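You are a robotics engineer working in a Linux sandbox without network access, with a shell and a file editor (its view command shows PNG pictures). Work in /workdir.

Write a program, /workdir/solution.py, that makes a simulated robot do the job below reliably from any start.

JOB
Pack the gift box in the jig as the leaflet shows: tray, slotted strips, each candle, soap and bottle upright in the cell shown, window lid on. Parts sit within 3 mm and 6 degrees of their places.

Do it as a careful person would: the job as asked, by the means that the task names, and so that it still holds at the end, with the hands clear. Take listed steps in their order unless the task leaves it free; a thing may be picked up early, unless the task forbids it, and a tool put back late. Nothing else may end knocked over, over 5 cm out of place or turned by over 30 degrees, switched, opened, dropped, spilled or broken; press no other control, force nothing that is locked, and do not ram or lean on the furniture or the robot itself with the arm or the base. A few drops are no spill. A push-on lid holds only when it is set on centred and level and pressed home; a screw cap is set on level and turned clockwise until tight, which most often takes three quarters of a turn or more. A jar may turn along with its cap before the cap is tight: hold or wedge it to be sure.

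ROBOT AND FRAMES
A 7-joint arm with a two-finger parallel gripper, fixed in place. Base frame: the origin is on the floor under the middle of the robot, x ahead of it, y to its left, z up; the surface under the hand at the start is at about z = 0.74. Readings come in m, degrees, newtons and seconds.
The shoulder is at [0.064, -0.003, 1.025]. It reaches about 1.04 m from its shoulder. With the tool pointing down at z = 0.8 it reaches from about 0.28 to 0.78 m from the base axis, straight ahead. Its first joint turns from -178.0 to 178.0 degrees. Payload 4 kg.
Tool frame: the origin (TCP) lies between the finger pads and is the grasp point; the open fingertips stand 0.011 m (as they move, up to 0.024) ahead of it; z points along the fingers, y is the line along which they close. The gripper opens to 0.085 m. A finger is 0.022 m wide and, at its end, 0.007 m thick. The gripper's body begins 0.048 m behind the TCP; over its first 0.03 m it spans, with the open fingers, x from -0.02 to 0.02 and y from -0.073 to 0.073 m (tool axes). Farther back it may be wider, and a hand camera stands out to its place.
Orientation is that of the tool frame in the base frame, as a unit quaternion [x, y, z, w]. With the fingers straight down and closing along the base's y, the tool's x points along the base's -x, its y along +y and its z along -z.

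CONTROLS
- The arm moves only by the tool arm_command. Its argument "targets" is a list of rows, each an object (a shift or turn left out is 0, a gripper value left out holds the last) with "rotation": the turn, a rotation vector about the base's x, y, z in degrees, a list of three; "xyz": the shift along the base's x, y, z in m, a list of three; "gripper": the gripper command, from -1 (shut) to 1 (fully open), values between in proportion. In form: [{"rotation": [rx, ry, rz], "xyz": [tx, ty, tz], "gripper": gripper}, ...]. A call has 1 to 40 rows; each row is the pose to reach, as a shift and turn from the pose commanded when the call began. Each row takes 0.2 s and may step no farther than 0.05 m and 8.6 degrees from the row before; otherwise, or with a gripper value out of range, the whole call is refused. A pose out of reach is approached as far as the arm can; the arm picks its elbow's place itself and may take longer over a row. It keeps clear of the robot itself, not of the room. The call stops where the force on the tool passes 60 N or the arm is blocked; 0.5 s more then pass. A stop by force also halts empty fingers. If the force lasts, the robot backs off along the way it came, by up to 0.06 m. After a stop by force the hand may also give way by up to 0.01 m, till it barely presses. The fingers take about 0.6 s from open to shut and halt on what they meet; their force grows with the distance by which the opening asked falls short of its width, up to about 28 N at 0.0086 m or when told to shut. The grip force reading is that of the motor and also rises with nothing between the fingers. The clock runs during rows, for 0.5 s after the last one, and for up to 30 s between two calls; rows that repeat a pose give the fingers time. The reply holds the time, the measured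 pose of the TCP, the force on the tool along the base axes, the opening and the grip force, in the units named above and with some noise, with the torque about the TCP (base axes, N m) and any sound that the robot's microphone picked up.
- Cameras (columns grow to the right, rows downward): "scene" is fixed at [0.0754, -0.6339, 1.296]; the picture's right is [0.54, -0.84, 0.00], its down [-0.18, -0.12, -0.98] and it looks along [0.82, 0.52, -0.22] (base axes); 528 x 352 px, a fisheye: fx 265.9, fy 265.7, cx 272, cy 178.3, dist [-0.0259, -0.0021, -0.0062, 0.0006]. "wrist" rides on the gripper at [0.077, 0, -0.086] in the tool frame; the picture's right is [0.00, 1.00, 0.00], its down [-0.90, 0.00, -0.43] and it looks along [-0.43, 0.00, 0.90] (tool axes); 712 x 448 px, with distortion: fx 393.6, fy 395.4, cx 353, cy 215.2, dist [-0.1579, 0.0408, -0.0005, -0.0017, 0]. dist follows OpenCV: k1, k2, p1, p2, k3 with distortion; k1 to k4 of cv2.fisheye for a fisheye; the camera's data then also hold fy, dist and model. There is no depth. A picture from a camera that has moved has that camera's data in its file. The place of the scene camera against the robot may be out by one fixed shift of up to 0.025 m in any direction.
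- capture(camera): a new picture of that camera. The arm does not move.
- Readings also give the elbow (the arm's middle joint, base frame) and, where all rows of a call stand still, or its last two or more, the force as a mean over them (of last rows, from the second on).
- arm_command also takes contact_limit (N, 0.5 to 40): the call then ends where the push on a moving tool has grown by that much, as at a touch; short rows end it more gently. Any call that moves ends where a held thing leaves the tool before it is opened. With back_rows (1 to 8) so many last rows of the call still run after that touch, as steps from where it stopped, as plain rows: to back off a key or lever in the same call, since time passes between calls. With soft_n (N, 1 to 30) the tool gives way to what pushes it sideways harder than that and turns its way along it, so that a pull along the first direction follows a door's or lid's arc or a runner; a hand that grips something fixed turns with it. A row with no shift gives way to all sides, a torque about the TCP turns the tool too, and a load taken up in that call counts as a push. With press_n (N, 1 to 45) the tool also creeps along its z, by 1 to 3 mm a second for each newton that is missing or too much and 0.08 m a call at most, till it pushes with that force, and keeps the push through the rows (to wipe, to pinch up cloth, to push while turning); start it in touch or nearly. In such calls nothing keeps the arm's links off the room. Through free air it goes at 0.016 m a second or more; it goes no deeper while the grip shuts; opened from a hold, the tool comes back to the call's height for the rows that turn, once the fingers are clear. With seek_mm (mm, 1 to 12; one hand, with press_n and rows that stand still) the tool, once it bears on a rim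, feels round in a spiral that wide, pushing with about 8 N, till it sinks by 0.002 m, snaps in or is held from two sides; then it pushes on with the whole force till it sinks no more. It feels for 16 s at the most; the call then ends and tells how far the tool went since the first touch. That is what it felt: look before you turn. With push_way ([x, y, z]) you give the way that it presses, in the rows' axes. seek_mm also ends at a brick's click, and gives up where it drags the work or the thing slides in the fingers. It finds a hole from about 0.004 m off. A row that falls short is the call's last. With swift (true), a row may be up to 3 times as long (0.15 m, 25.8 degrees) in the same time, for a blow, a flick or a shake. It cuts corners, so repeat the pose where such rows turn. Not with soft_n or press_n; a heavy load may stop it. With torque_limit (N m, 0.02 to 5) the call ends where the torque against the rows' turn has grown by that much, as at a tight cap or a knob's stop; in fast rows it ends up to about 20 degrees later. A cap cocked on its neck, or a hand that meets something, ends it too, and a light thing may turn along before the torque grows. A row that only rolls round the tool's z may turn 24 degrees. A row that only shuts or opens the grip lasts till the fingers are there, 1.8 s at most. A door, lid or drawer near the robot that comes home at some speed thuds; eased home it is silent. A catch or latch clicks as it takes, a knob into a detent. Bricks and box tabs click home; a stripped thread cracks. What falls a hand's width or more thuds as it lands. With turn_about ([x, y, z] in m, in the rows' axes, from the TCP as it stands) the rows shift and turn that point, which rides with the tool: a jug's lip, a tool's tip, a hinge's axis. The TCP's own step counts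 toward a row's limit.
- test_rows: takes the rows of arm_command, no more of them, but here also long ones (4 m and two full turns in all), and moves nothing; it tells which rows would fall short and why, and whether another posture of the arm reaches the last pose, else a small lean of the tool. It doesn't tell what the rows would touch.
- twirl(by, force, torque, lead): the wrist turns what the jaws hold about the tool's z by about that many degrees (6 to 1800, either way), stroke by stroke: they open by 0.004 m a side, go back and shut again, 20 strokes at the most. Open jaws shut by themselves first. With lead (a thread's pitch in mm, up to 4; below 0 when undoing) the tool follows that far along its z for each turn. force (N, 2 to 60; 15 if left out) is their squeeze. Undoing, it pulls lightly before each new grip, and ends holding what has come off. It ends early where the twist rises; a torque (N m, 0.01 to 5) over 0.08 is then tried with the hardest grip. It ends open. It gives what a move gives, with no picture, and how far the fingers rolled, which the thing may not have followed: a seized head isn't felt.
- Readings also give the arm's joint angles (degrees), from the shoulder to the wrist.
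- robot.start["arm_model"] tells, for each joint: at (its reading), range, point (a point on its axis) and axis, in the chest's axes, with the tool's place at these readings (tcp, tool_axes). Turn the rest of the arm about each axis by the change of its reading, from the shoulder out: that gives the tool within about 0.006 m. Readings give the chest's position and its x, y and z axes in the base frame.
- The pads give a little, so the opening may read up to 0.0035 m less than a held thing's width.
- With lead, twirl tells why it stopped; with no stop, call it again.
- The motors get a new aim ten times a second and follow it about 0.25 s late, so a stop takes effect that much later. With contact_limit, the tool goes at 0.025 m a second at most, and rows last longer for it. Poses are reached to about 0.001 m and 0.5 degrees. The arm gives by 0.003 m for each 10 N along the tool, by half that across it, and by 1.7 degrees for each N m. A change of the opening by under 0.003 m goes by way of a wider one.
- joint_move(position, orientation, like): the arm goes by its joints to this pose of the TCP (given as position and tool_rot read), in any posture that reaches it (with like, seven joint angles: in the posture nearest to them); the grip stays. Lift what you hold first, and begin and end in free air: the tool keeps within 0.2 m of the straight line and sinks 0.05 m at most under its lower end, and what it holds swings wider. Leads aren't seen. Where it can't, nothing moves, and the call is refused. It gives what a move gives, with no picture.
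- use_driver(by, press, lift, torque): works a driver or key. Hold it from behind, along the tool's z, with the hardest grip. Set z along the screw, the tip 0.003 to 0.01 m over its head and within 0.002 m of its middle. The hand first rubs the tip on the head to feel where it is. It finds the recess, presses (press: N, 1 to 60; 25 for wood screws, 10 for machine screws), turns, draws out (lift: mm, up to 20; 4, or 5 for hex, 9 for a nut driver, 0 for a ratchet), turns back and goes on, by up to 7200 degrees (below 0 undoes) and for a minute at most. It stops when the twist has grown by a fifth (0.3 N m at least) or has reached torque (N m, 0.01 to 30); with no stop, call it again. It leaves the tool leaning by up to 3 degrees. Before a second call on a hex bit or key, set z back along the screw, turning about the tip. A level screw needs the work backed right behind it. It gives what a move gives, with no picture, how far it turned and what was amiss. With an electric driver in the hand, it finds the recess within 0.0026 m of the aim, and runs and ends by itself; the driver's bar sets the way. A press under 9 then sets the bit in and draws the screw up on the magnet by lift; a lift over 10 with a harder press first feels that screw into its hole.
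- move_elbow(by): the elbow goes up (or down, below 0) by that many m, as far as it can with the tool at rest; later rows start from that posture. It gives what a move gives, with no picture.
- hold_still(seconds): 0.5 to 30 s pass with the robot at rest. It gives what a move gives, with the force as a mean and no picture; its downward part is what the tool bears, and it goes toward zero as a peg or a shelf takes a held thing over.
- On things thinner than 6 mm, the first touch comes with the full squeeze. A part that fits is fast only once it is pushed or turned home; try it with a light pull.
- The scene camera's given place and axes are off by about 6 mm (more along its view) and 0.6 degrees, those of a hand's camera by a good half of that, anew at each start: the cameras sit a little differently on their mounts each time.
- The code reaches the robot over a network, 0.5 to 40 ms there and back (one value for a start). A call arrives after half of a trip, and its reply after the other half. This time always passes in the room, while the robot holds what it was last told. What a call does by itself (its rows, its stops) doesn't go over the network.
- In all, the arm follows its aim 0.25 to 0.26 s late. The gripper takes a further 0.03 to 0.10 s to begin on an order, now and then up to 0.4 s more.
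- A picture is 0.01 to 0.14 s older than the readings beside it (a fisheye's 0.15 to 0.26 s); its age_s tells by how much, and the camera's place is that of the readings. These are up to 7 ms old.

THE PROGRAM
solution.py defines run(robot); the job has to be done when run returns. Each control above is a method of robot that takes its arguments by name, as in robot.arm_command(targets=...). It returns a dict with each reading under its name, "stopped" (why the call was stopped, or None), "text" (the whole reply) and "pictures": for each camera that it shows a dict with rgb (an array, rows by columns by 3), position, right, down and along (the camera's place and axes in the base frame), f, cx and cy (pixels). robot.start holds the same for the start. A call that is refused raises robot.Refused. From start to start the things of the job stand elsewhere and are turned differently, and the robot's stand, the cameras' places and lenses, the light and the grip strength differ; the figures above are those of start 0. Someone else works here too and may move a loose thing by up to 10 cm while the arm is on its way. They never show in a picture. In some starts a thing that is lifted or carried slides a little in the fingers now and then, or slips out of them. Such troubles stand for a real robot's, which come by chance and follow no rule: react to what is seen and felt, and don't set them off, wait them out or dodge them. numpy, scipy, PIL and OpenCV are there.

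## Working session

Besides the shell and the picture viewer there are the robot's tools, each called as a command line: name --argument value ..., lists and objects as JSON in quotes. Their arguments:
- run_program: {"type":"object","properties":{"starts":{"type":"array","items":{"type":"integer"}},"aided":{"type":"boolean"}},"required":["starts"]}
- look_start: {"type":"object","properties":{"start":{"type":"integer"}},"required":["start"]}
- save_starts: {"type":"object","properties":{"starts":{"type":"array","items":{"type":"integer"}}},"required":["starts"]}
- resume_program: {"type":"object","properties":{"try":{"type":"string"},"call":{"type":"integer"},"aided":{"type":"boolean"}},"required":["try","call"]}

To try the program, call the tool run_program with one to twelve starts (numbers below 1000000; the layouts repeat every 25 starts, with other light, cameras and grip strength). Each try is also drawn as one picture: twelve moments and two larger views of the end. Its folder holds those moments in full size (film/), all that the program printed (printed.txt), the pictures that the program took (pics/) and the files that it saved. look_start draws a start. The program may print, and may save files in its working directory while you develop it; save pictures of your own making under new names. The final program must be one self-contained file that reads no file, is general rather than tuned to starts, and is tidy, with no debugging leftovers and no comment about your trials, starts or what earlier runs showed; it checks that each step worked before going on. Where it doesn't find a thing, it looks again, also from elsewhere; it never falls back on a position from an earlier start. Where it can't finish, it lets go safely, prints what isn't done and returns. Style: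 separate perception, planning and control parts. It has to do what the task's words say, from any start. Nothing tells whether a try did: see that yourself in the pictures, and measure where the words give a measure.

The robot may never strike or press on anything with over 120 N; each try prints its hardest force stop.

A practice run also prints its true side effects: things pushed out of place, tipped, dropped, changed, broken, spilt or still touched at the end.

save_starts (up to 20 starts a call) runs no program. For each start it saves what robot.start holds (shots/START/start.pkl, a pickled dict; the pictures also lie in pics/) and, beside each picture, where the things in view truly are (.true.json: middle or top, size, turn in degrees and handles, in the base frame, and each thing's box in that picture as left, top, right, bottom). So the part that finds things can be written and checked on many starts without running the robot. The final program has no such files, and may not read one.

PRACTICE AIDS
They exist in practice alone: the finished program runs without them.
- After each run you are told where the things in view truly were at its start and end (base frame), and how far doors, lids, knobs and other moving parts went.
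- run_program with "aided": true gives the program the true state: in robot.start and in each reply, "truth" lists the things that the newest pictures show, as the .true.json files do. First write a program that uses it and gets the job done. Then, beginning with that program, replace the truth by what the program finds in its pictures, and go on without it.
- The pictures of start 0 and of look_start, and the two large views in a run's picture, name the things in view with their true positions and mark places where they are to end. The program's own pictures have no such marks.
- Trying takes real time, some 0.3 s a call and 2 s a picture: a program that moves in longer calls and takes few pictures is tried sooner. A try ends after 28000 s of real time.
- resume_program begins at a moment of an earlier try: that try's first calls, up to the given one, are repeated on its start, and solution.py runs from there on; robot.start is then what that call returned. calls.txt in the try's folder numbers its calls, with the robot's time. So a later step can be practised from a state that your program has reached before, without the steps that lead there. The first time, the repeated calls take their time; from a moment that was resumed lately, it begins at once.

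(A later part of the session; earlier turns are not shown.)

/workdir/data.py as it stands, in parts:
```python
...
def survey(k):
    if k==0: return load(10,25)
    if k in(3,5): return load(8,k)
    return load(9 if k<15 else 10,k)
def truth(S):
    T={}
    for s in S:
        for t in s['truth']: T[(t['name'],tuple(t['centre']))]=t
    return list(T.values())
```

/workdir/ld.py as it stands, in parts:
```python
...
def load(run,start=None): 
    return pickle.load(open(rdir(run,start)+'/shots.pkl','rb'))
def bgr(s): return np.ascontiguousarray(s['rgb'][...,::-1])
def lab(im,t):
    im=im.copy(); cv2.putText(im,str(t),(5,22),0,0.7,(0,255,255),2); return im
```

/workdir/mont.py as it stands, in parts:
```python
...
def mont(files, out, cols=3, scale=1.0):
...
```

```bash
cd /workdir && cat src/20_things.py src/25_goods.py
```

```text
# ======================================================================================
# Perception: the jig, the tray, the strips and the lid
# ======================================================================================

def jig_outline(eye):
    edges = [edge for edge in rectangle(JIG_HALF, 0, "brown") if (eye - edge.points[0]) @ edge.outward[0] < 0]
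    blocks = [(s * BLOCK_OUTER[0] * X, s * X, Y) for s in (-1, 1)]
    blocks += [(s * BLOCK_OUTER[1] * Y + t * BLOCK_SPREAD * X, s * Y, X) for s, t in product((-1, 1), (-1, 1))]
    for middle, out, run in blocks:
        top = middle + BLOCK_HEIGHT * Z
        edges.append(line(top - run * BLOCK_HALF_LENGTH * 0.9, top + run * BLOCK_HALF_LENGTH * 0.9, out, "bright"))
        for side in (-run, run):
            corner = top + side * BLOCK_HALF_LENGTH
            edges.append(line(corner - out * 0.002, corner - out * 0.011, side, "bright", 3 * MM))
    return edges


def find_jig(pictures):
    """The jig, with its x to the robot's right and its y away from the robot, or None."""
    grid = ground_grid((0.45, 0.2), 0.65, TABLE_HEIGHT + JIG_THICKNESS, 6 * MM)
    layers = [(evidence(pictures, "jig", grid), slab(JIG_HALF, 0.2, 0)),
              (evidence(pictures, "brown", grid), slab(JIG_HALF, 0.02, 0.02))]
    (score, pose), = search(layers, grid, 0.21, np.arange(0, 180, 3))
    if score < 0.4:
        return None
    if pose[:2, 1] @ pose[:2, 3] < 0:
        pose = pose @ flat((0, 0, 0), 180)
    fit = fit_edges(pose, lambda eye: rectangle(JIG_HALF, 0, "brown"), pictures, 12 * MM, slack(10, 10, 3, 0.5, 0.5, 3))
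    return fit.pose if fit.support > 0.4 else None


def calibrate_on_jig(jig, pictures):
    """Fit the jig and the camera's mount together to pictures taken from several sides."""
    level = flat((*jig[:2, 3], TABLE_HEIGHT + JIG_THICKNESS), bearing(jig[:3, 0]))
    loose = slack(10, 10, 0.3, 0.02, 0.02, 2)
    rough = fit_edges(level, lambda eye: rectangle(JIG_HALF, 0, "brown"), pictures, 14 * MM, loose, calibrate=True)
    return fit_edges(rough.pose, jig_outline, pictures, 2 * MM, loose, calibrate=True)


def tray_silhouette(eye):
    return silhouette([box(TRAY_HALF, 0, TRAY_STEP), box(RIM_OUTER, TRAY_STEP, TRAY_HEIGHT)], eye, "brown")


def tray_rim(eye, spacing=6 * MM):
    """Both edges of the rim's top, which is lit better than the walls below it."""
    edges = rectangle(RIM_OUTER, TRAY_HEIGHT, "bright", spacing=spacing)
    for edge in rectangle(RIM_INNER, TRAY_HEIGHT, "bright", inward=True, spacing=spacing):
        if (eye - edge.points[0]) @ edge.outward[0] > 0.1 * eye[2]:
            edges.append(some(edge, np.abs(np.abs(edge.points[:, 1]) - CELL / 2) > 6 * MM))
    return edges


def tray_outline(eye):
    return tray_silhouette(eye) + tray_rim(eye)


def refine_tray(guess, pictures, reach):
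    rough = fit_edges(guess, tray_silhouette, pictures, reach, slack(10, 10, 5, 3, 3, 4))
    return fit_edges(rough.pose, tray_outline, pictures, 1.5 * MM, slack(3, 3, 3, 2, 2, 2))


def find_tray(pictures, near, within):
    grid = ground_grid(near, within + 0.15, TABLE_HEIGHT + MAT_THICKNESS + TRAY_HEIGHT, 5 * MM)
    layers = [(evidence(pictures, "kraft", grid), slab(RIM_OUTER, 0.2, 0.02))]
    fits = [refine_tray(shifted(pose, -TRAY_HEIGHT * Z), pictures, 12 * MM)
            for score, pose in search(layers, grid, 0.17, np.arange(0, 180, 3), keep=2) if score > 0.35]
    return best_fit(fits)


def best_fit(fits, support=0.5, count=30):
    return max((fit for fit in fits if fit.support > support and fit.count > count), key=lambda fit: fit.count, default=None)


def strip_outline(kind, buried=0.0):
    """Edges of a strip whose lowest `buried` is hidden."""
    half = np.array([STRIP_LENGTH[kind], STRIP_THICKNESS]) / 2

    def outline(eye):
        edges = silhouette([box(half, buried, STRIP_HEIGHT)], eye, "brown", 4 * MM)
        edges = [edge for edge in edges if edge.points[:, 2].max() > buried + MM]
        side = Y * np.sign(eye[1])
        top = side * half[1] + STRIP_HEIGHT * Z
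        return edges + [line(top - half[0] * X, top + half[0] * X, side, "bright")]
    return outline


RACK = ["short"] * 3 + ["long"] * 2


def refine_standing_strip(kind, guess, pictures, reach):
    return fit_edges(guess, strip_outline(kind, PAD_THICKNESS - STRIP_FOOT), pictures, reach, slack(5, 4, 0.5, 2, 0.3, 2))


def find_rack(pictures, jig):
    """The poses of the five strips that stand in the pad, from near to far, or None."""
    def pattern(x, y):
        wanted = np.zeros(x.shape, int)
        for index, kind in enumerate(RACK):
            off, end = np.abs(y - (index - 2) * STRIP_PITCH), np.abs(x) - STRIP_LENGTH[kind] / 2
            wanted += (off < 2.5 * MM) & (end < 0)
            wanted -= (off < 2.5 * MM) & (end > 4 * MM) & (end < 0.03) | (np.abs(off - 0.014) < 2 * MM) & (end < 0)
        return wanted

    foot = TABLE_HEIGHT + STRIP_FOOT
    grid = ground_grid(place(jig, (-0.33, -0.08, 0)), 0.27, foot + 0.7 * STRIP_HEIGHT, 2.5 * MM)
    yaws = bearing(jig[:3, 0]) + np.arange(-20, 20.1, 1.5)
    (score, rack), = search([(evidence(pictures, "brown", grid, strict=False), pattern)], grid, 0.16, yaws)
    rack[2, 3] = foot
    fits = [refine_standing_strip(kind, rack @ frame((index - 2) * STRIP_PITCH * Y), pictures, 6 * MM)
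            for index, kind in enumerate(RACK)]
    return [fit.pose for fit in fits] if score > 0.25 and all(fit.support > 0.3 for fit in fits) else None


def lid_silhouette(eye):
    return silhouette([box(LID_HALF, 0, LID_HEIGHT)], eye, "brown")


def lid_outline(eye):
    edges = lid_silhouette(eye) + rectangle(LID_HALF - LID_FRAME, LID_HEIGHT, "bright", inward=True)
    edges += [edge for edge in rectangle(LID_HALF, LID_HEIGHT, "bright") if (eye - edge.points[0]) @ edge.outward[0] > 0]
    edges = [some(edge, np.abs(edge.points[:, 0]) > RIBBON_HALF + 3 * MM) for edge in edges]
    for across, along in product((-1, 1), (-1, 1)):
        start = np.array([across * RIBBON_HALF, along * 0.025, LID_HEIGHT])
        edges.append(line(start, start + along * 0.055 * Y, across * X, "ribbon"))
    return edges


def refine_lid(guess, pictures, reach):
    rough = fit_edges(guess, lid_silhouette, pictures, reach, slack(10, 10, 5, 3, 3, 4))
    return fit_edges(rough.pose, lid_outline, pictures, 2.5 * MM, slack(3, 3, 3, 2, 2, 2))


def find_lid(pictures, near, within):
    def ribbon(x, y):
        return (outside(x, y, (RIBBON_HALF, LID_HALF[1])) < 0).astype(int)

    grid = ground_grid(near, within + 0.15, TABLE_HEIGHT + PAD_THICKNESS + LID_HEIGHT, 4 * MM)
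    layers = [(evidence(pictures, "kraft", grid, strict=False), slab(LID_HALF, LID_FRAME, 0.02)),
              (evidence(pictures, "ribbon", grid, strict=False), ribbon)]
    fits = [refine_lid(shifted(pose, -LID_HEIGHT * Z), pictures, 12 * MM)
            for score, pose in search(layers, grid, 0.17, np.arange(0, 180, 3), keep=2) if score > 0.15]
    return best_fit(fits, support=0.4)


# ======================================================================================
# Perception: the goods and the leaflet
# ======================================================================================

GOOD_COLOUR = {"candle": "candle", "soap": "soap", "bottle": "amber"}
BEVEL = 0.4 * MM
PRINTED_CHROMA = {"candle": (-0.08, -0.46), "soap": (0.46, -0.14), "bottle": (0.22, -0.17)}


@dataclass(eq=False)
class Good:
    kind: str
    pose: np.ndarray

    @property
    def middle(self):
        return place(self.pose, Z * GOOD_HEIGHT[self.kind] / 2)

    @property
    def top(self):
        return place(self.pose, Z * GOOD_HEIGHT[self.kind])


def ring(eye, radius, height, half, look, way=0):
    """The "near" or "far" half of a circle round the axis; `way` points out of its face along the axis."""
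    angles = np.radians(bearing(eye) + np.arange(5, 360, 10))
    radial = np.column_stack([np.cos(angles), np.sin(angles), np.zeros(len(angles))])
    near = radial @ eye > radius
    edge = Edges(radial * radius + height * Z, np.cross(Z, radial), np.tile(way * Z, (len(angles), 1)) if way else radial, look)
    return some(edge, near if half == "near" else ~near)


def flanks(eye, radius, low, high, look):
    """The two lines where a cylinder's side turns away from the eye."""
    distance = norm(eye[:2])
    if distance < 2 * radius:
        return []
    sides = [turn(Z * (bearing(eye) + sign * np.degrees(np.arccos(radius / distance)))) @ X for sign in (-1, 1)]
    return [line(side * radius + low * Z, side * radius + high * Z, side, look, 3 * MM) for side in sides]


def end_face(eye, radius, height, way, look):
    """Edges of the end of a cylinder that faces along `way` of its axis."""
    radius, height = radius - BEVEL, height - 2 * way * BEVEL
    if (eye[2] - height) * way > 0:
        return [ring(eye, radius, height, "far", look), ring(eye, radius, height, "near", "any")]
    return [ring(eye, radius, height, "near", look, way)]


def good_outline(kind):
    height, colour = GOOD_HEIGHT[kind], GOOD_COLOUR[kind]

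    def cylinder(eye):
        edges = end_face(eye, GOOD_RADIUS, height, 1, colour) + end_face(eye, GOOD_RADIUS, 0, -1, colour)
        if kind == "candle":
            return edges + flanks(eye, GOOD_RADIUS, 0, height, colour)
        if norm(eye[:2]) > 0.25 * norm(eye):
            edges += [ring(eye, GOOD_RADIUS, z, "near", colour, way) for z, way in zip(SOAP_BAND, (1, -1))]
        return edges + flanks(eye, GOOD_RADIUS, 0, SOAP_BAND[0], colour) + flanks(eye, GOOD_RADIUS, SOAP_BAND[1], height, colour)

    def bottle(eye):
        cap = end_face(eye, CAP_RADIUS, height, 1, "any") + flanks(eye, CAP_RADIUS, CAP_FOOT, height, "any")
        body = end_face(eye, GOOD_RADIUS, 0, -1, "any") + flanks(eye, GOOD_RADIUS, 0, BOTTLE_SHOULDER, "any")
        if norm(eye[:2]) > 0.25 * norm(eye):
            body += [ring(eye, GOOD_RADIUS, z, "near", "bright", way) for z, way in zip(BOTTLE_LABEL, (-1, 1))]
        if eye[2] > 0.6 * norm(eye):
            far = ring(eye, GOOD_RADIUS, BOTTLE_SHOULDER, "far", colour)
            body.append(some(far, ~crosses(box((CAP_RADIUS, CAP_RADIUS), CAP_FOOT, height), eye, far.points)))
            body.append(ring(eye, CAP_RADIUS, CAP_FOOT, "near", colour, 1))
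        return cap + body

    return bottle if kind == "bottle" else cylinder


def colour_cover(good, pictures):
    """The share of a good's coloured surface that shows this colour."""
    height = GOOD_HEIGHT[good.kind]
    radial = np.array([turn(Z * angle) @ X for angle in range(0, 360, 15)])
    if good.kind == "bottle":
        patches = [(radial * 0.015 + (BOTTLE_SHOULDER + 4 * MM) * Z, unit(radial + Z))]
    else:
        patches = [(radial * GOOD_RADIUS + share * height * Z, radial) for share in (0.15, 0.25, 0.75, 0.85)]
        patches += [(radial * 0.012 + end * height * Z, np.tile((2 * end - 1) * Z, (len(radial), 1))) for end in (0, 1)]
    points, normals = (np.concatenate(column) for column in zip(*patches))
    values = []
    for picture in pictures:
        facing = np.sum(unit(local(good.pose, picture.eye) - points) * normals, axis=1) > 0.5
        values.extend(picture.sample(GOOD_COLOUR[good.kind], place(good.pose, points))[facing])
    return float(np.nanmean(values)) if np.isfinite(values).any() else 0.0


def refine_good(kind, guess, pictures, reach=3 * MM):
    """Fit a good's edges; the support of the result also weighs in its colour."""
    fit = fit_edges(guess, good_outline(kind), pictures, reach, slack(5, 5, 4, 6, 6, 0.01))
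    return fit._replace(support=fit.support * min(1.0, colour_cover(Good(kind, fit.pose), pictures) / 0.6))


def resting_poses(kind, spot, ground):
    """Ways in which a good may rest about a spot: upright, leaning, and lying."""
    mark = 0.65 * GOOD_HEIGHT[kind]
    yield frame((*spot[:2], ground))
    for lean, count in ((9, 6), (17, 10)):
        for yaw in np.arange(count) * 360 / count:
            axis = turn(Z * yaw) @ turn(Y * lean) @ Z
            yield pointing((*spot[:2], ground + mark + 2 * MM) - mark * axis, axis)
    for yaw in range(0, 360 if kind == "bottle" else 180, 15):
        axis = turn(Z * yaw) @ X
        yield pointing((*spot[:2], ground + GOOD_RADIUS) - (mark if kind == "bottle" else GOOD_HEIGHT[kind] / 2) * axis, axis)


def fit_good(kind, spot, pictures, ground=TABLE_HEIGHT):
    """The best pose of a good that was glimpsed at a spot, or None."""
    pictures = [p for p in pictures if p.shows(p.project(spot[None])).all()]
    pictures = sorted(pictures, key=lambda p: norm(p.eye - spot))[:3]
    if not pictures:
        return None
    shifts = lattice(21 * MM, 3 * MM, (0, MAT_THICKNESS))
    guesses = scan_edges(resting_poses(kind, spot, ground), shifts, good_outline(kind), pictures)
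    return best_fit([refine_good(kind, guess, pictures) for guess in guesses[:3]], count=25)


def find_goods(pictures, near, within, kinds=tuple(GOOD_HEIGHT), ground=TABLE_HEIGHT):
    """All goods that rest at about the height `ground` within a distance of a point."""
    step = 3 * MM
    grid = ground_grid(near, within + 0.03, ground + 0.038, step)
    disc = cv2.getStructuringElement(cv2.MORPH_ELLIPSE, (13, 13)).astype(np.float32)
    fits = []
    for kind in kinds:
        stack = np.array([picture.sample(GOOD_COLOUR[kind], grid) for picture in pictures])
        shown = (np.nansum(stack, axis=0) / np.maximum(np.isfinite(stack).sum(axis=0), 1)).astype(np.float32)
        score = cv2.GaussianBlur(cv2.filter2D(shown, -1, disc / disc.sum()), (0, 0), 1.0)
        score[norm(grid[..., :2] - near[:2]) > within] = 0
        for _ in range(8):
            at = np.unravel_index(score.argmax(), score.shape)
            if score[at] < (0.08 if kind == "bottle" else 0.25):
                break
            spot = grid[at]
            score[norm(grid - spot) < 0.036] = 0
            fit = fit_good(kind, spot, pictures, ground)
            if fit is not None:
                fits.append((fit.support, Good(kind, fit.pose)))
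    goods = []
    for _, good in sorted(fits, key=lambda item: -item[0]):
        if all(norm(good.middle - other.middle) > 0.03 for other in goods):
            goods.append(with_top_up(good, pictures))
    return goods


def with_top_up(good, pictures):
    """A lying candle's top is the end with the wick; a soap's two ends are alike."""
    flipped = Good(good.kind, good.pose @ frame(Z * GOOD_HEIGHT[good.kind], turn(X * 180)))
    if good.kind == "bottle" or tilt(good.pose) < 50:
        return good
    if good.kind == "soap":
        return good if tilt(good.pose) < 90 else flipped
    return max((good, flipped), key=lambda candidate: wick_contrast(candidate, pictures))


def wick_contrast(good, pictures):
    """How much the line that would be a candle's wick stands out from what lies beside it."""
    contrast = 0.0
    for picture in pictures:
        axis = good.pose[:3, 2]
        side = unit(np.cross(axis, picture.eye - good.top))
        points = good.top + np.arange(3, 7.1, 0.5)[:, None, None] * MM * axis + np.arange(-4, 4.1, 0.5)[:, None] * MM * side
        pixels = picture.project(points)
        if picture.shows(pixels).all():
            values = np.log(picture.read(picture.rgb, pixels) + 5)
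            ridge = values[:, 4:-4] - (values[:, :-8] + values[:, 8:]) / 2
            contrast += norm(ridge).max(axis=1).mean()
    return contrast


def find_plan(pictures, jig):
    """The pose of the leaflet's view from above, with x to the right and y up, or None."""
    sheet = jig @ frame((0, 0.215, -JIG_THICKNESS), turn(X * (90 - LEAFLET_LEAN)))
    grid = ground_grid((0.09, 0.07), 0.16, 0.0, 2 * MM)
    layers = [(-evidence(pictures, "paper", place(sheet, grid), strict=False), slab(PLAN_HALF, 0.012, 0.008)),
              (evidence(pictures, "brown", place(sheet, grid), strict=False), slab(PLAN_HALF, 0.008, 0.008))]
    fits = []
    for _, pose in search(layers, grid, 0.065, np.arange(-9, 10, 3), keep=2):
        sight = unit(place(sheet, pose[:3, 3]) - pictures[0].eye)
        centre = pictures[0].eye + sight * (place(sheet, PLAN_CENTRE[1] * Y)[2] - pictures[0].eye[2]) / sight[2]
        fits.append(fit_edges(frame(centre, sheet[:3, :3]), lambda eye: rectangle(PLAN_HALF, 0, "brown", spacing=3 * MM),
                              pictures, 8 * MM, slack(10, 10, 10, 4, 6, 4)))
    best = best_fit(fits, support=0.6)
    return None if best is None else best.pose


def cell_centre(row, column):
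    """Rows count from the far side, columns from the left."""
    return np.array([(column - 1.5) * CELL, (1 - row) * CELL, 0.0])


def read_plan(pictures, plan):
    """The kind of good for each (row, column) as the leaflet shows it, or None if unclear."""
    scale = PLAN_HALF[0] / JIG_HALF[0]
    patch = ground_grid((0, 0), 0.009, 0.0, 2 * MM).reshape(-1, 3)
    layout = {}
    for cell in product(range(3), range(4)):
        points = place(plan, (cell_centre(*cell) + patch) * scale)
        seen = [(p, p.project(points)) for p in pictures if p.shows(p.project(points)).all()]
        if not seen:
            return None
        chroma = np.median(np.concatenate([p.read(p.chroma, pixels) for p, pixels in seen]), axis=0)
        layout[cell] = min(PRINTED_CHROMA, key=lambda kind: norm(chroma - PRINTED_CHROMA[kind]))
    kinds = list(layout.values())
    return layout if all(kinds.count(kind) == 4 for kind in GOOD_HEIGHT) else None
```

```bash
cd /workdir && cat build.py dv.py data.py ld.py mont.py exp/survey2.py kin.py; ls runs shots | head -80
```

```text
import glob,sys
def core(): return ''.join(open(f).read() for f in sorted(glob.glob('/workdir/src/[0-9]*.py'))).rstrip()+'\n'
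if __name__=='__main__':
    s=core(); open('/workdir/core.py','w').write(s)
    if len(sys.argv)>1:
        open('/workdir/solution.py','w').write(s+''.join('\n\n'+open(f).read() for f in sys.argv[1:] if f!='final'))
import build,os,pickle,time
open('/workdir/core.py','w').write(build.core())
from core import *
import core
from data import *
np.set_printoptions(precision=4,suppress=True,linewidth=170)
def pics(S,cam=None):
    cam=cam or Camera(); out=[]
    for s in S:
        p=Picture(s,cam,frame(s['tp'],s['tR']),s['w']); p.tag=s['tag']; out.append(p)
    return out
def show(p,items=(),sc=1,mask=False,gain=1.3):
    im=cv2.resize(np.clip(p.rgb[...,::-1]*gain,0,255).astype(np.uint8),None,fx=sc,fy=sc,interpolation=cv2.INTER_CUBIC)
    if mask:
        cs,_=cv2.findContours(cv2.resize(p.free.astype(np.uint8),None,fx=sc,fy=sc,interpolation=0),cv2.RETR_LIST,cv2.CHAIN_APPROX_SIMPLE); cv2.drawContours(im,cs,-1,(255,255,0))
    for pose,outline in items:
        for e in outline(local(pose,p.eye)):
            if not len(e.points): continue
            for u,v in p.project(place(pose,e.points)):
                if 0<=u<712 and 0<=v<448: cv2.circle(im,(int(((u+.5)*sc-.5)*16),int(((v+.5)*sc-.5)*16)),14,(0,255,255) if e.look=='bright' else (255,255,0),-1,cv2.LINE_AA,4)
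    return im
def crop(im,p,X,r,sc=1):
    u,v=(p.project(np.array(X))*sc).astype(int); r=int(r*sc)
    return cv2.getRectSubPix(im,(2*r,2*r),(float(u),float(v)))
def scene(k):
    P=pics(survey(k)); f=f'/workdir/v/cal{k}.pkl'
    if os.path.exists(f): P[0].camera.mount,jig=pickle.load(open(f,'rb'))
    else:
        jig=calibrate_on_jig(find_jig(P[:1]),[p for p in P if p.tag in('first','jig')]).pose; pickle.dump((P[0].camera.mount,jig),open(f,'wb'))
    return P,jig
def ps(T): return f'{T[:3,3].round(4)} yaw {bearing(T[:3,0]):.2f} tilt {tilt(T):.2f}'
def dimfit(cases,deform,names,reach=0.002,pslack=None,prior=0.002):
    "cases: (pose,outline,pictures); deform(own,d)"
    n=len(names); N=np.eye(n)/prior**2; g=np.zeros(n); med=[]
    for pose,outline,P in cases:
        M=[(p,match_edges(p,pose,outline(local(pose,p.eye)),reach)) for p in P]; M=[(p,x) for p,x in M if x]
        if not M: continue
        def res(v):
            T=nudged(pose,v[:6]); return np.concatenate([((p.project(place(T,deform(own,v[6:])))-px)*nn).sum(1)[ok] for p,(own,px,nn,ok) in M])
        v=np.zeros(6+n); r=res(v); J=np.column_stack([(res(v+1e-6*e)-r)/1e-6 for e in np.eye(6+n)]); w=1/(1+(r/0.8)**2)
        A=J.T@(J*w[:,None]); b=J.T@(w*r); A[:6,:6]+=np.diag(1/(pslack if pslack is not None else slack(5,5,5,3,3,3))**2); Ai=np.linalg.inv(A[:6,:6])
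        N+=A[6:,6:]-A[6:,:6]@Ai@A[:6,6:]; g+=b[6:]-A[6:,:6]@Ai@b[:6]; med.append(np.median(np.abs(r)))
    C=np.linalg.inv(N); d=-C@g
    print(' '.join(f'{a} {x*1e3:+.2f}±{e*1e3:.2f}' for a,x,e in zip(names,d,np.sqrt(np.diag(C)))),'med',np.median(med).round(2)); return d
from ld import *
import os
def survey(k):
    if k==0: return load(10,25)
    if k in(3,5): return load(8,k)
    return load(9 if k<15 else 10,k)
def truth(S):
    T={}
    for s in S:
        for t in s['truth']: T[(t['name'],tuple(t['centre']))]=t
    return list(T.values())
import pickle, cv2, numpy as np, glob
from mont import mont
def rdir(run,start=None):
    return glob.glob(f'/workdir/runs/{run:03d}_start'+('*' if start is None else str(start)))[0]
def load(run,start=None): 
    return pickle.load(open(rdir(run,start)+'/shots.pkl','rb'))
def bgr(s): return np.ascontiguousarray(s['rgb'][...,::-1])
def lab(im,t):
    im=im.copy(); cv2.putText(im,str(t),(5,22),0,0.7,(0,255,255),2); return im
import sys, cv2, numpy as np
def mont(files, out, cols=3, scale=1.0):
    ims=[cv2.imread(f) if isinstance(f,str) else f for f in files]
    ims=[cv2.resize(i,None,fx=scale,fy=scale,interpolation=cv2.INTER_AREA if scale<1 else cv2.INTER_CUBIC) for i in ims]
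    h=max(i.shape[0] for i in ims); w=max(i.shape[1] for i in ims)
    rows=(len(ims)+cols-1)//cols
    M=np.zeros((rows*h,cols*w,3),np.uint8)
    for k,i in enumerate(ims):
        M[k//cols*h:k//cols*h+i.shape[0],k%cols*w:k%cols*w+i.shape[1]]=i
    cv2.imwrite(out,M)
if __name__=='__main__':
    mont(sys.argv[4:],sys.argv[1],int(sys.argv[2]),float(sys.argv[3]))
import numpy as np, pickle, time
from scipy.spatial.transform import Rotation as Rot
np.set_printoptions(precision=4,suppress=True,linewidth=150)
def Rz(a): return Rot.from_euler('z',a,degrees=True).as_matrix()
def Ry(a): return Rot.from_euler('y',a,degrees=True).as_matrix()
def Rx(a): return Rot.from_euler('x',a,degrees=True).as_matrix()
def tool(yaw,pitch=0,roll=0): return Rz(yaw)@Ry(pitch)@Rx(180+roll)
def wrap(a): return (a+180)%360-180
CAM=np.array([0.077,0,-0.086]); ALONG=np.array([-0.43,0,0.903])
S0=np.array([0.06,0,1.025])
def coords(p,R):
    az=np.degrees(np.arctan2(p[1],p[0]-0.06)); y,pi,ro=Rot.from_matrix(R@Rx(180)).as_euler('ZYX',degrees=True)
    return np.array([az,np.hypot(p[0]-0.06,p[1]),p[2],wrap(y-az),pi,ro])
def uncoords(c):
    a=np.radians(c[0]); return np.array([0.06+c[1]*np.cos(a),c[1]*np.sin(a),c[2]]),tool(c[0]+c[3],c[4],c[5])
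class Arm:
    def __init__(s,robot):
        s.r=robot; s.upd(robot.start); s.sync(); s.shots=[]; s.t0=time.time()
    def sync(s): s.cp,s.cR=s.p.copy(),s.R.copy()
    def upd(s,r):
        s.last=r; s.p=np.array(r['position']); s.R=Rot.from_quat(r['tool_rot']).as_matrix(); s.q=np.array(r['joint angles']); s.w=r['gripper_width']; s.F=np.array(r['wrist_force']); s.M=np.array(r['moment']); return r
    def T(s,n=''): print(n,'t',round(time.time()-s.t0),s.last['time'],s.p,'e',((s.p-s.cp)*1000).round(1),np.degrees(Rot.from_matrix(s.R@s.cR.T).as_rotvec()).round(1),'q',s.q,'w',s.w,'F',s.F,s.M,s.last['stopped'])
    def jm(s,p,R):
        c=coords(p,R)
        s.upd(s.r.joint_move(position=list(map(float,p)),orientation=list(Rot.from_matrix(R).as_quat()),like=[c[0],25,0,70,0,70,c[3]])); s.cp,s.cR=np.array(p,float),R
    def send(s,poses,g=None,**kw):
        while poses:
            rows=[]
            for p,R in poses[:40]:
                w=Rot.from_matrix(R@s.cR.T).as_rotvec(degrees=True)
                if np.linalg.norm(w)>165: break
                rows.append(dict(xyz=list(p-s.cp),rotation=list(w)))
                if g is not None: rows[-1]['gripper']=float(np.clip(g/0.0425-1,-1,1))
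            s.upd(s.r.arm_command(targets=rows,**kw)); s.cp,s.cR=poses[len(rows)-1]; poses=poses[len(rows):]
            if s.last['stopped'] or np.linalg.norm(s.p-s.cp)>0.006: s.T('STOP'); s.sync(); return False
        return True
    def arc(s,p,R,**kw):
        a,b=coords(s.cp,s.cR),coords(p,R); d=b-a
        n=int(max(1,np.ceil(np.hypot(np.radians(d[0])*max(a[1],b[1]),np.hypot(d[1],d[2]))/0.046),np.ceil((np.linalg.norm([d[0]+d[3],d[4],d[5]]))/8)))
        return s.send([uncoords(a+d*k/n) for k in range(1,n+1)]+[(np.array(p,float),R)],**kw)
    def lin(s,p,R=None,step=0.04,**kw):
        R=s.cR if R is None else R
        d=np.array(p)-s.cp; w=Rot.from_matrix(R@s.cR.T).as_rotvec(degrees=True)
        n=int(max(1,np.ceil(np.linalg.norm(d)/step),np.ceil(np.linalg.norm(w)/8)))
        return s.send([(s.cp+d*k/n,Rot.from_rotvec(w*k/n,degrees=True).as_matrix()@s.cR) for k in range(1,n+1)],**kw)
    def grip(s,w): return s.send([(s.cp,s.cR)]*2,g=w)
    def shot(s,tag='',cam='wrist'):
        r=s.r.capture(camera=cam); c=dict(r['pictures'][cam]); c.update(tag=tag,q=s.q.copy(),tp=s.p.copy(),tR=s.R.copy(),w=s.w,truth=r.get('truth')); s.shots.append(c); return c
    def camat(s,c,yaw,pitch,tag):
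        R=tool(yaw,pitch); s.arc(np.array(c)-R@CAM,R); return s.shot(tag)
    def view(s,t,dist,yaw,pitch,tag='',up=0.2):
        R=tool(yaw,pitch); a=ALONG+up*np.array([0.903,0,0.43]); a/=np.linalg.norm(a)
        return s.camat(np.array(t)-R@a*dist,yaw,pitch,tag)
    def save(s): pickle.dump(s.shots,open('shots.pkl','wb'))
def run(robot):
    A=Arm(robot)
    R=tool(30,-25); A.jm(uncoords([30,0.58,1.15,0,0,0])[0],R); c=A.shot('first')
    al=robot.start['truth']+c['truth']
    T=[t for t in al if t['name']=='long strip']
    t=max(T,key=lambda t:np.hypot(*t['centre'][:2])); yaw=0 if abs(wrap(2*(t['yaw']+90)))<45 else 45
    B=Rz(yaw); J=np.array(t['centre'])+B@[0.04,-0.35,0]; J[2]=0.752
    def at(u,v,z): return J+B@[u,v,z]
    try:
        A.camat(at(0.05,0.33,0.42),yaw+15,-33,'lid')
        A.camat(at(-0.05,0.34,0.32),yaw+15,-15,'strips')
        A.view(J,0.38,yaw+90,-5,'jig',0.2)
        A.camat(at(0.0,-0.02,0.26),yaw+150,25,'leaf')
        A.view(J,0.36,yaw,-15,'jig')
        A.view(J,0.38,yaw-90,-10,'jig',0.2)
        A.camat(at(0.10,-0.14,0.45),yaw-20,-18,'goods')
        A.camat(at(0.06,-0.38,0.45),yaw-20,-22,'goods')
        A.camat(at(-0.07,-0.36,0.45),yaw-20,-14,'goods')
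        A.camat(at(-0.06,-0.08,0.45),yaw,-14,'goods')
    finally: A.save()
import numpy as np, pickle
from scipy.spatial.transform import Rotation as Rot
class Kin:
    def __init__(s, start):
        m=start['arm_model']; c=np.array(start['chest position'])
        s.at=np.radians(m['at']); s.lim=np.radians(m['range']); s.pt=np.array(m['point'])+c
        s.ax=np.array(m['axis']); s.ax/=np.linalg.norm(s.ax,axis=1)[:,None]
        s.tcp=np.array(m['tcp'])+c; s.R=np.array(m['tool_axes']).T
    def fk(s,q):
        R=np.eye(3); t=np.zeros(3); P=[];A=[]
        for k in range(7):
            p=R@s.pt[k]+t; a=R@s.ax[k]; P.append(p);A.append(a)
            Q=Rot.from_rotvec(a*(q[k]-s.at[k])).as_matrix()
            R=Q@R; t=Q@(t-p)+p
        return R@s.tcp+t, R@s.R, np.array(P), np.array(A)
    def ik(s,p,R,q0,n=100):
        q=q0.copy()
        for i in range(n):
            x,M,P,A=s.fk(q)
            e=np.r_[p-x,0.3*Rot.from_matrix(R@M.T).as_rotvec()]
            if np.linalg.norm(e)<1e-4: break
            J=np.vstack([np.cross(A,x-P).T,0.3*A.T])
            dq=J.T@np.linalg.solve(J@J.T+1e-4*np.eye(6),e)
            dq*=min(1,0.3/np.abs(dq).max())
            q=np.clip(q+dq,s.lim[:,0],s.lim[:,1])
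        return q,np.linalg.norm(e)
if __name__=='__main__':
    d=pickle.load(open('shots/0/start.pkl','rb')); K=Kin(d)
    np.set_printoptions(precision=4,suppress=True)
    print(K.fk(np.zeros(7)))
    for z in (0.78,0.82,0.9,1.0):
      for pitch in (-20,-10,0,10,20,30,45,60,90):
        ok=[]
        for r in np.arange(0.2,1.15,0.01):
            R=Rot.from_euler('y',180-pitch,degrees=True).as_matrix()
            q,e=K.ik(np.array([r,0,z]),R,np.radians([0,30,0,70,0,70,170]),60)
            if e<1e-3: ok.append(r)
        print(z,pitch,round(min(ok),2),round(max(ok),2))
runs:
002_start1
004_start0
005_start0
006_start2
007_start2
008_start0
008_start3
008_start5
009_start1
009_start10
009_start11
009_start12
009_start13
009_start14
009_start2
009_start4
009_start6
009_start7
009_start8
009_start9
010_start15
010_start16
010_start17
010_start18
010_start19
010_start20
010_start21
010_start22
010_start23
010_start24
010_start25

shots:
0
1
10
11
12
13
14
15
16
17
18
19
2
20
21
22
23
24
3
4
5
6
7
8
9
```

View /workdir/start0/pics/000_scene.png

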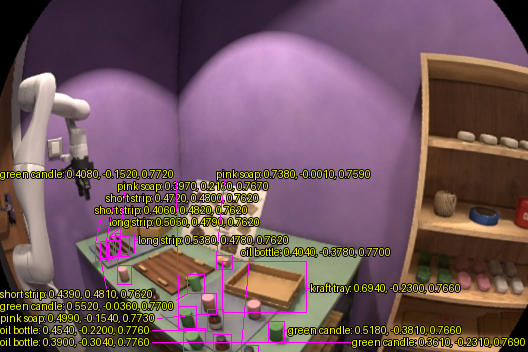

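```bash
cd /workdir && ls runs/010_start25 runs/010_start25/film; cat runs/010_start25/printed.txt | head -60; python3 -c "
from data import *
S=survey(0)
for t in truth(S): print(t)
" | cut -c1-260
```

```text
runs/010_start25:
calls.txt
film
film.png
pics
printed.txt
shots.pkl
solution.py

runs/010_start25/film:
00_0s.png
01_8s.png
02_8s.png
03_14s.png
04_14s.png
05_22s.png
06_22s.png
07_27s.png
08_27s.png
09_33s.png
10_33s.png
11_33s.png
{'name': 'kraft tray', 'centre': [0.694, -0.23, 0.766], 'size': [0.227, 0.168, 0.04], 'yaw': -82.0, 'tilt': 0, 'foot_top_z': [0.746, 0.786]}
{'name': 'long strip', 'centre': [0.505, 0.478, 0.762], 'size': [0.214, 0.003, 0.036], 'yaw': -92.0, 'tilt': 0, 'foot_top_z': [0.744, 0.78]}
{'name': 'long strip', 'centre': [0.538, 0.477, 0.762], 'size': [0.214, 0.003, 0.036], 'yaw': -92.0, 'tilt': 0, 'foot_top_z': [0.744, 0.78]}
{'name': 'short strip', 'centre': [0.407, 0.482, 0.762], 'size': [0.155, 0.003, 0.036], 'yaw': -92.0, 'tilt': 0, 'foot_top_z': [0.744, 0.78]}
{'name': 'short strip', 'centre': [0.44, 0.481, 0.762], 'size': [0.155, 0.003, 0.036], 'yaw': -92.0, 'tilt': 0, 'foot_top_z': [0.744, 0.78]}
{'name': 'short strip', 'centre': [0.472, 0.48, 0.762], 'size': [0.155, 0.003, 0.036], 'yaw': -92.0, 'tilt': 0, 'foot_top_z': [0.744, 0.78]}
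{'name': 'green candle', 'centre': [0.552, -0.036, 0.77], 'size': [0.038, 0.038, 0.052], 'yaw': 55.0, 'tilt': 16, 'foot_top_z': [0.738, 0.802]}
{'name': 'oil bottle', 'centre': [0.39, -0.304, 0.776], 'size': [0.038, 0.038, 0.06], 'yaw': -119.0, 'tilt': 0, 'foot_top_z': [0.746, 0.806]}
{'name': 'pink soap', 'centre': [0.499, -0.154, 0.773], 'size': [0.038, 0.038, 0.054], 'yaw': 57.0, 'tilt': 0, 'foot_top_z': [0.746, 0.8]}
{'name': 'green candle', 'centre': [0.518, -0.381, 0.766], 'size': [0.038, 0.038, 0.052], 'yaw': -50.0, 'tilt': 0, 'foot_top_z': [0.74, 0.792]}
{'name': 'oil bottle', 'centre': [0.454, -0.22, 0.776], 'size': [0.038, 0.038, 0.06], 'yaw': -3.0, 'tilt': 0, 'foot_top_z': [0.746, 0.806]}
{'name': 'pink soap', 'centre': [0.398, 0.216, 0.767], 'size': [0.038, 0.038, 0.054], 'yaw': 58.0, 'tilt': 0, 'foot_top_z': [0.74, 0.794]}
{'name': 'green candle', 'centre': [0.361, -0.231, 0.769], 'size': [0.038, 0.038, 0.052], 'yaw': -121.0, 'tilt': 12, 'foot_top_z': [0.738, 0.799]}
{'name': 'oil bottle', 'centre': [0.403, -0.378, 0.77], 'size': [0.038, 0.038, 0.06], 'yaw': 72.0, 'tilt': 0, 'foot_top_z': [0.74, 0.8]}
{'name': 'pink soap', 'centre': [0.738, -0.001, 0.759], 'size': [0.038, 0.038, 0.054], 'yaw': 179.0, 'tilt': 90, 'foot_top_z': [0.736, 0.782]}
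{'name': 'green candle', 'centre': [0.408, -0.152, 0.772], 'size': [0.038, 0.038, 0.052], 'yaw': -90.0, 'tilt': 0, 'foot_top_z': [0.746, 0.798]}
```

View /workdir/runs/010_start25/film.png

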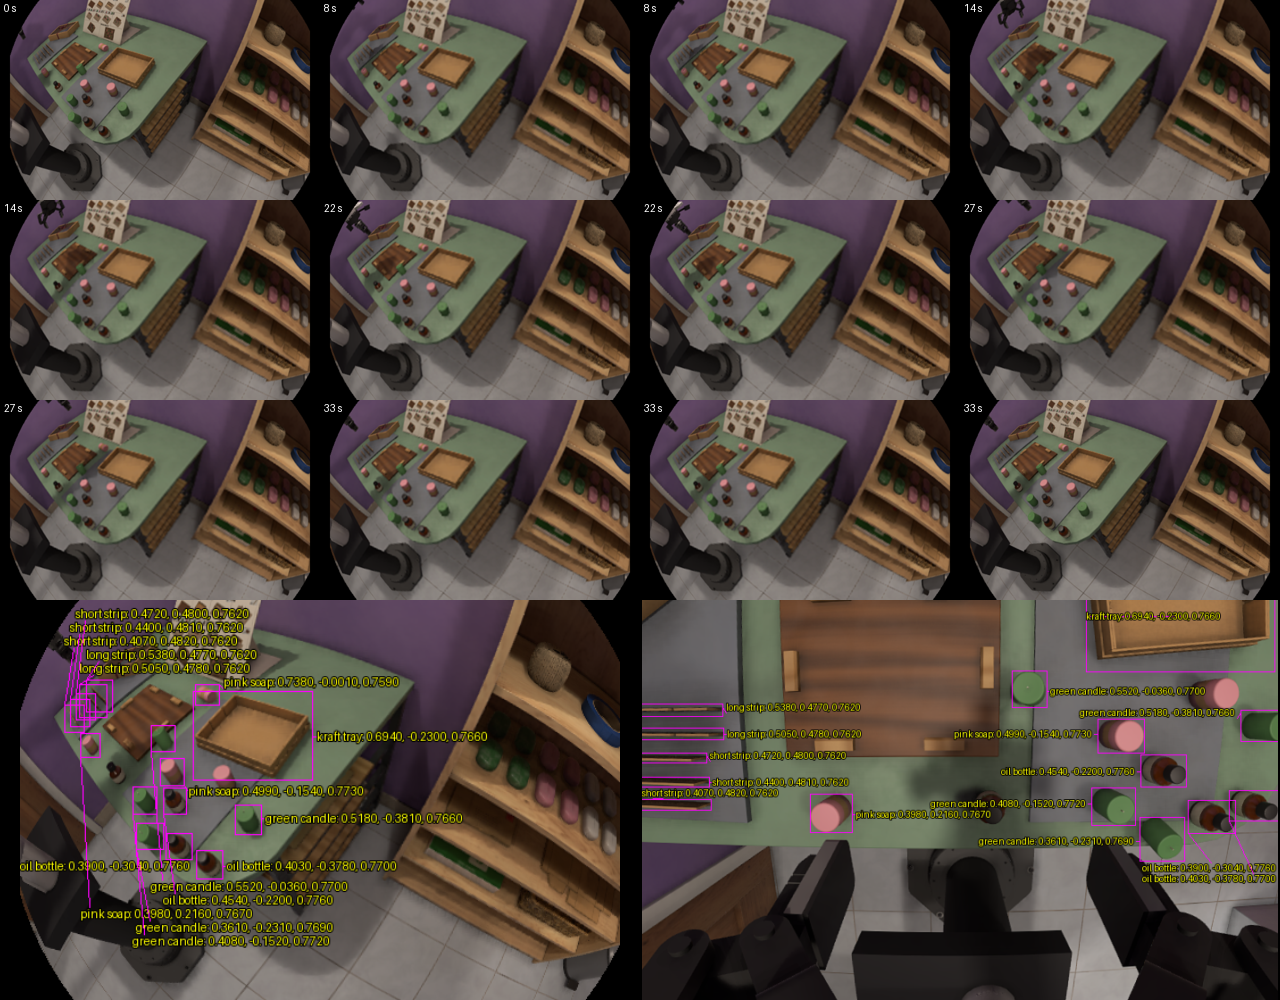

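```bash
cd /workdir && python3 -c "
from data import *
S=load(5,0); V=survey(0)
leaf=[s for s in V if s['tag']=='leaf'][0]
mont([lab(bgr(leaf),'leaf'),lab(bgr(S[12]),12),lab(bgr(S[17]),17),lab(bgr(S[22]),22)],'v/a.png',2,1.0)
print([s['tag'] for s in S])
"; python3 -c "
import pickle
d=pickle.load(open('/workdir/shots/0/start.pkl','rb')); print(d.keys()); print(d['arm_model']); print(d['text'][:1500])"
```

```text
['x', 'jig', 'jig', 'jig', 'jig', 'jig', 'jig', 'jig', 'jig', 'jig', 'tray', 'tray', 'tray', 'tray', 'tray', 'tray', 'strips', 'strips', 'strips', 'strips', 'strips', 'lid', 'lid', 'lid', 'lid']
dict_keys(['stopped', 'text', 'time', 'position', 'tool_rot', 'wrist_force', 'moment', 'gripper_width', 'grasp_force', 'joint angles', 'elbow', 'chest position', 'chest axes', 'pictures', 'arm_model'])
{'at': [50.37, 19.88, 0.16, 78.38, -0.07, 81.68, 129.78], 'range': [[-175.0, 175.0], [-126.0, 126.0], [-175.0, 175.0], [2.0, 145.0], [-175.0, 175.0], [-117.0, 117.0], [-175.0, 175.0]], 'point': [[0.06, 0.0, -0.1284], [0.0641, -0.0034, 0.0], [0.1147, 0.0476, 0.1978], [0.1554, 0.1068, 0.3957], [0.2825, 0.2694, 0.3658], [0.3494, 0.35, 0.3505], [0.3494, 0.3503, 0.1831]], 'axis': [[0.0, 0.0, 1.0], [-0.7702, 0.6378, 0.0], [-0.2168, -0.2619, -0.9404], [-0.7685, 0.6398, -0.001], [-0.6333, -0.7605, 0.1436], [-0.7684, 0.6399, 0.0002], [-0.0006, -0.001, 1.0]], 'slides': [False, False, False, False, False, False, False], 'tcp': [0.3495, 0.3505, 0.041], 'tool_axes': [[-1.0, 0.0, -0.0006], [0.0, 1.0, 0.001], [0.0006, 0.001, -1.0]]}
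time: 0.0
position: [0.3495, 0.3505, 1.0657]
tool_rot: [0.0, 1.0, 0.001, 0.0]
wrist_force: [0.2, 0.1, 0.5]
moment: [0.01, -0.01, -0.03]
gripper_width: 0.0853
grasp_force: 0.1
joint angles: [50.4, 19.9, 0.2, 78.4, -0.1, 81.7, 129.8]
elbow: [0.1567, 0.1054, 1.4195]
chest position: [-0.0, -0.0001, 1.0247]
chest axes: [[1.0, 0.0, 0.0], [0.0, 1.0, 0.0], [0.0, 0.0, 1.0]]
```

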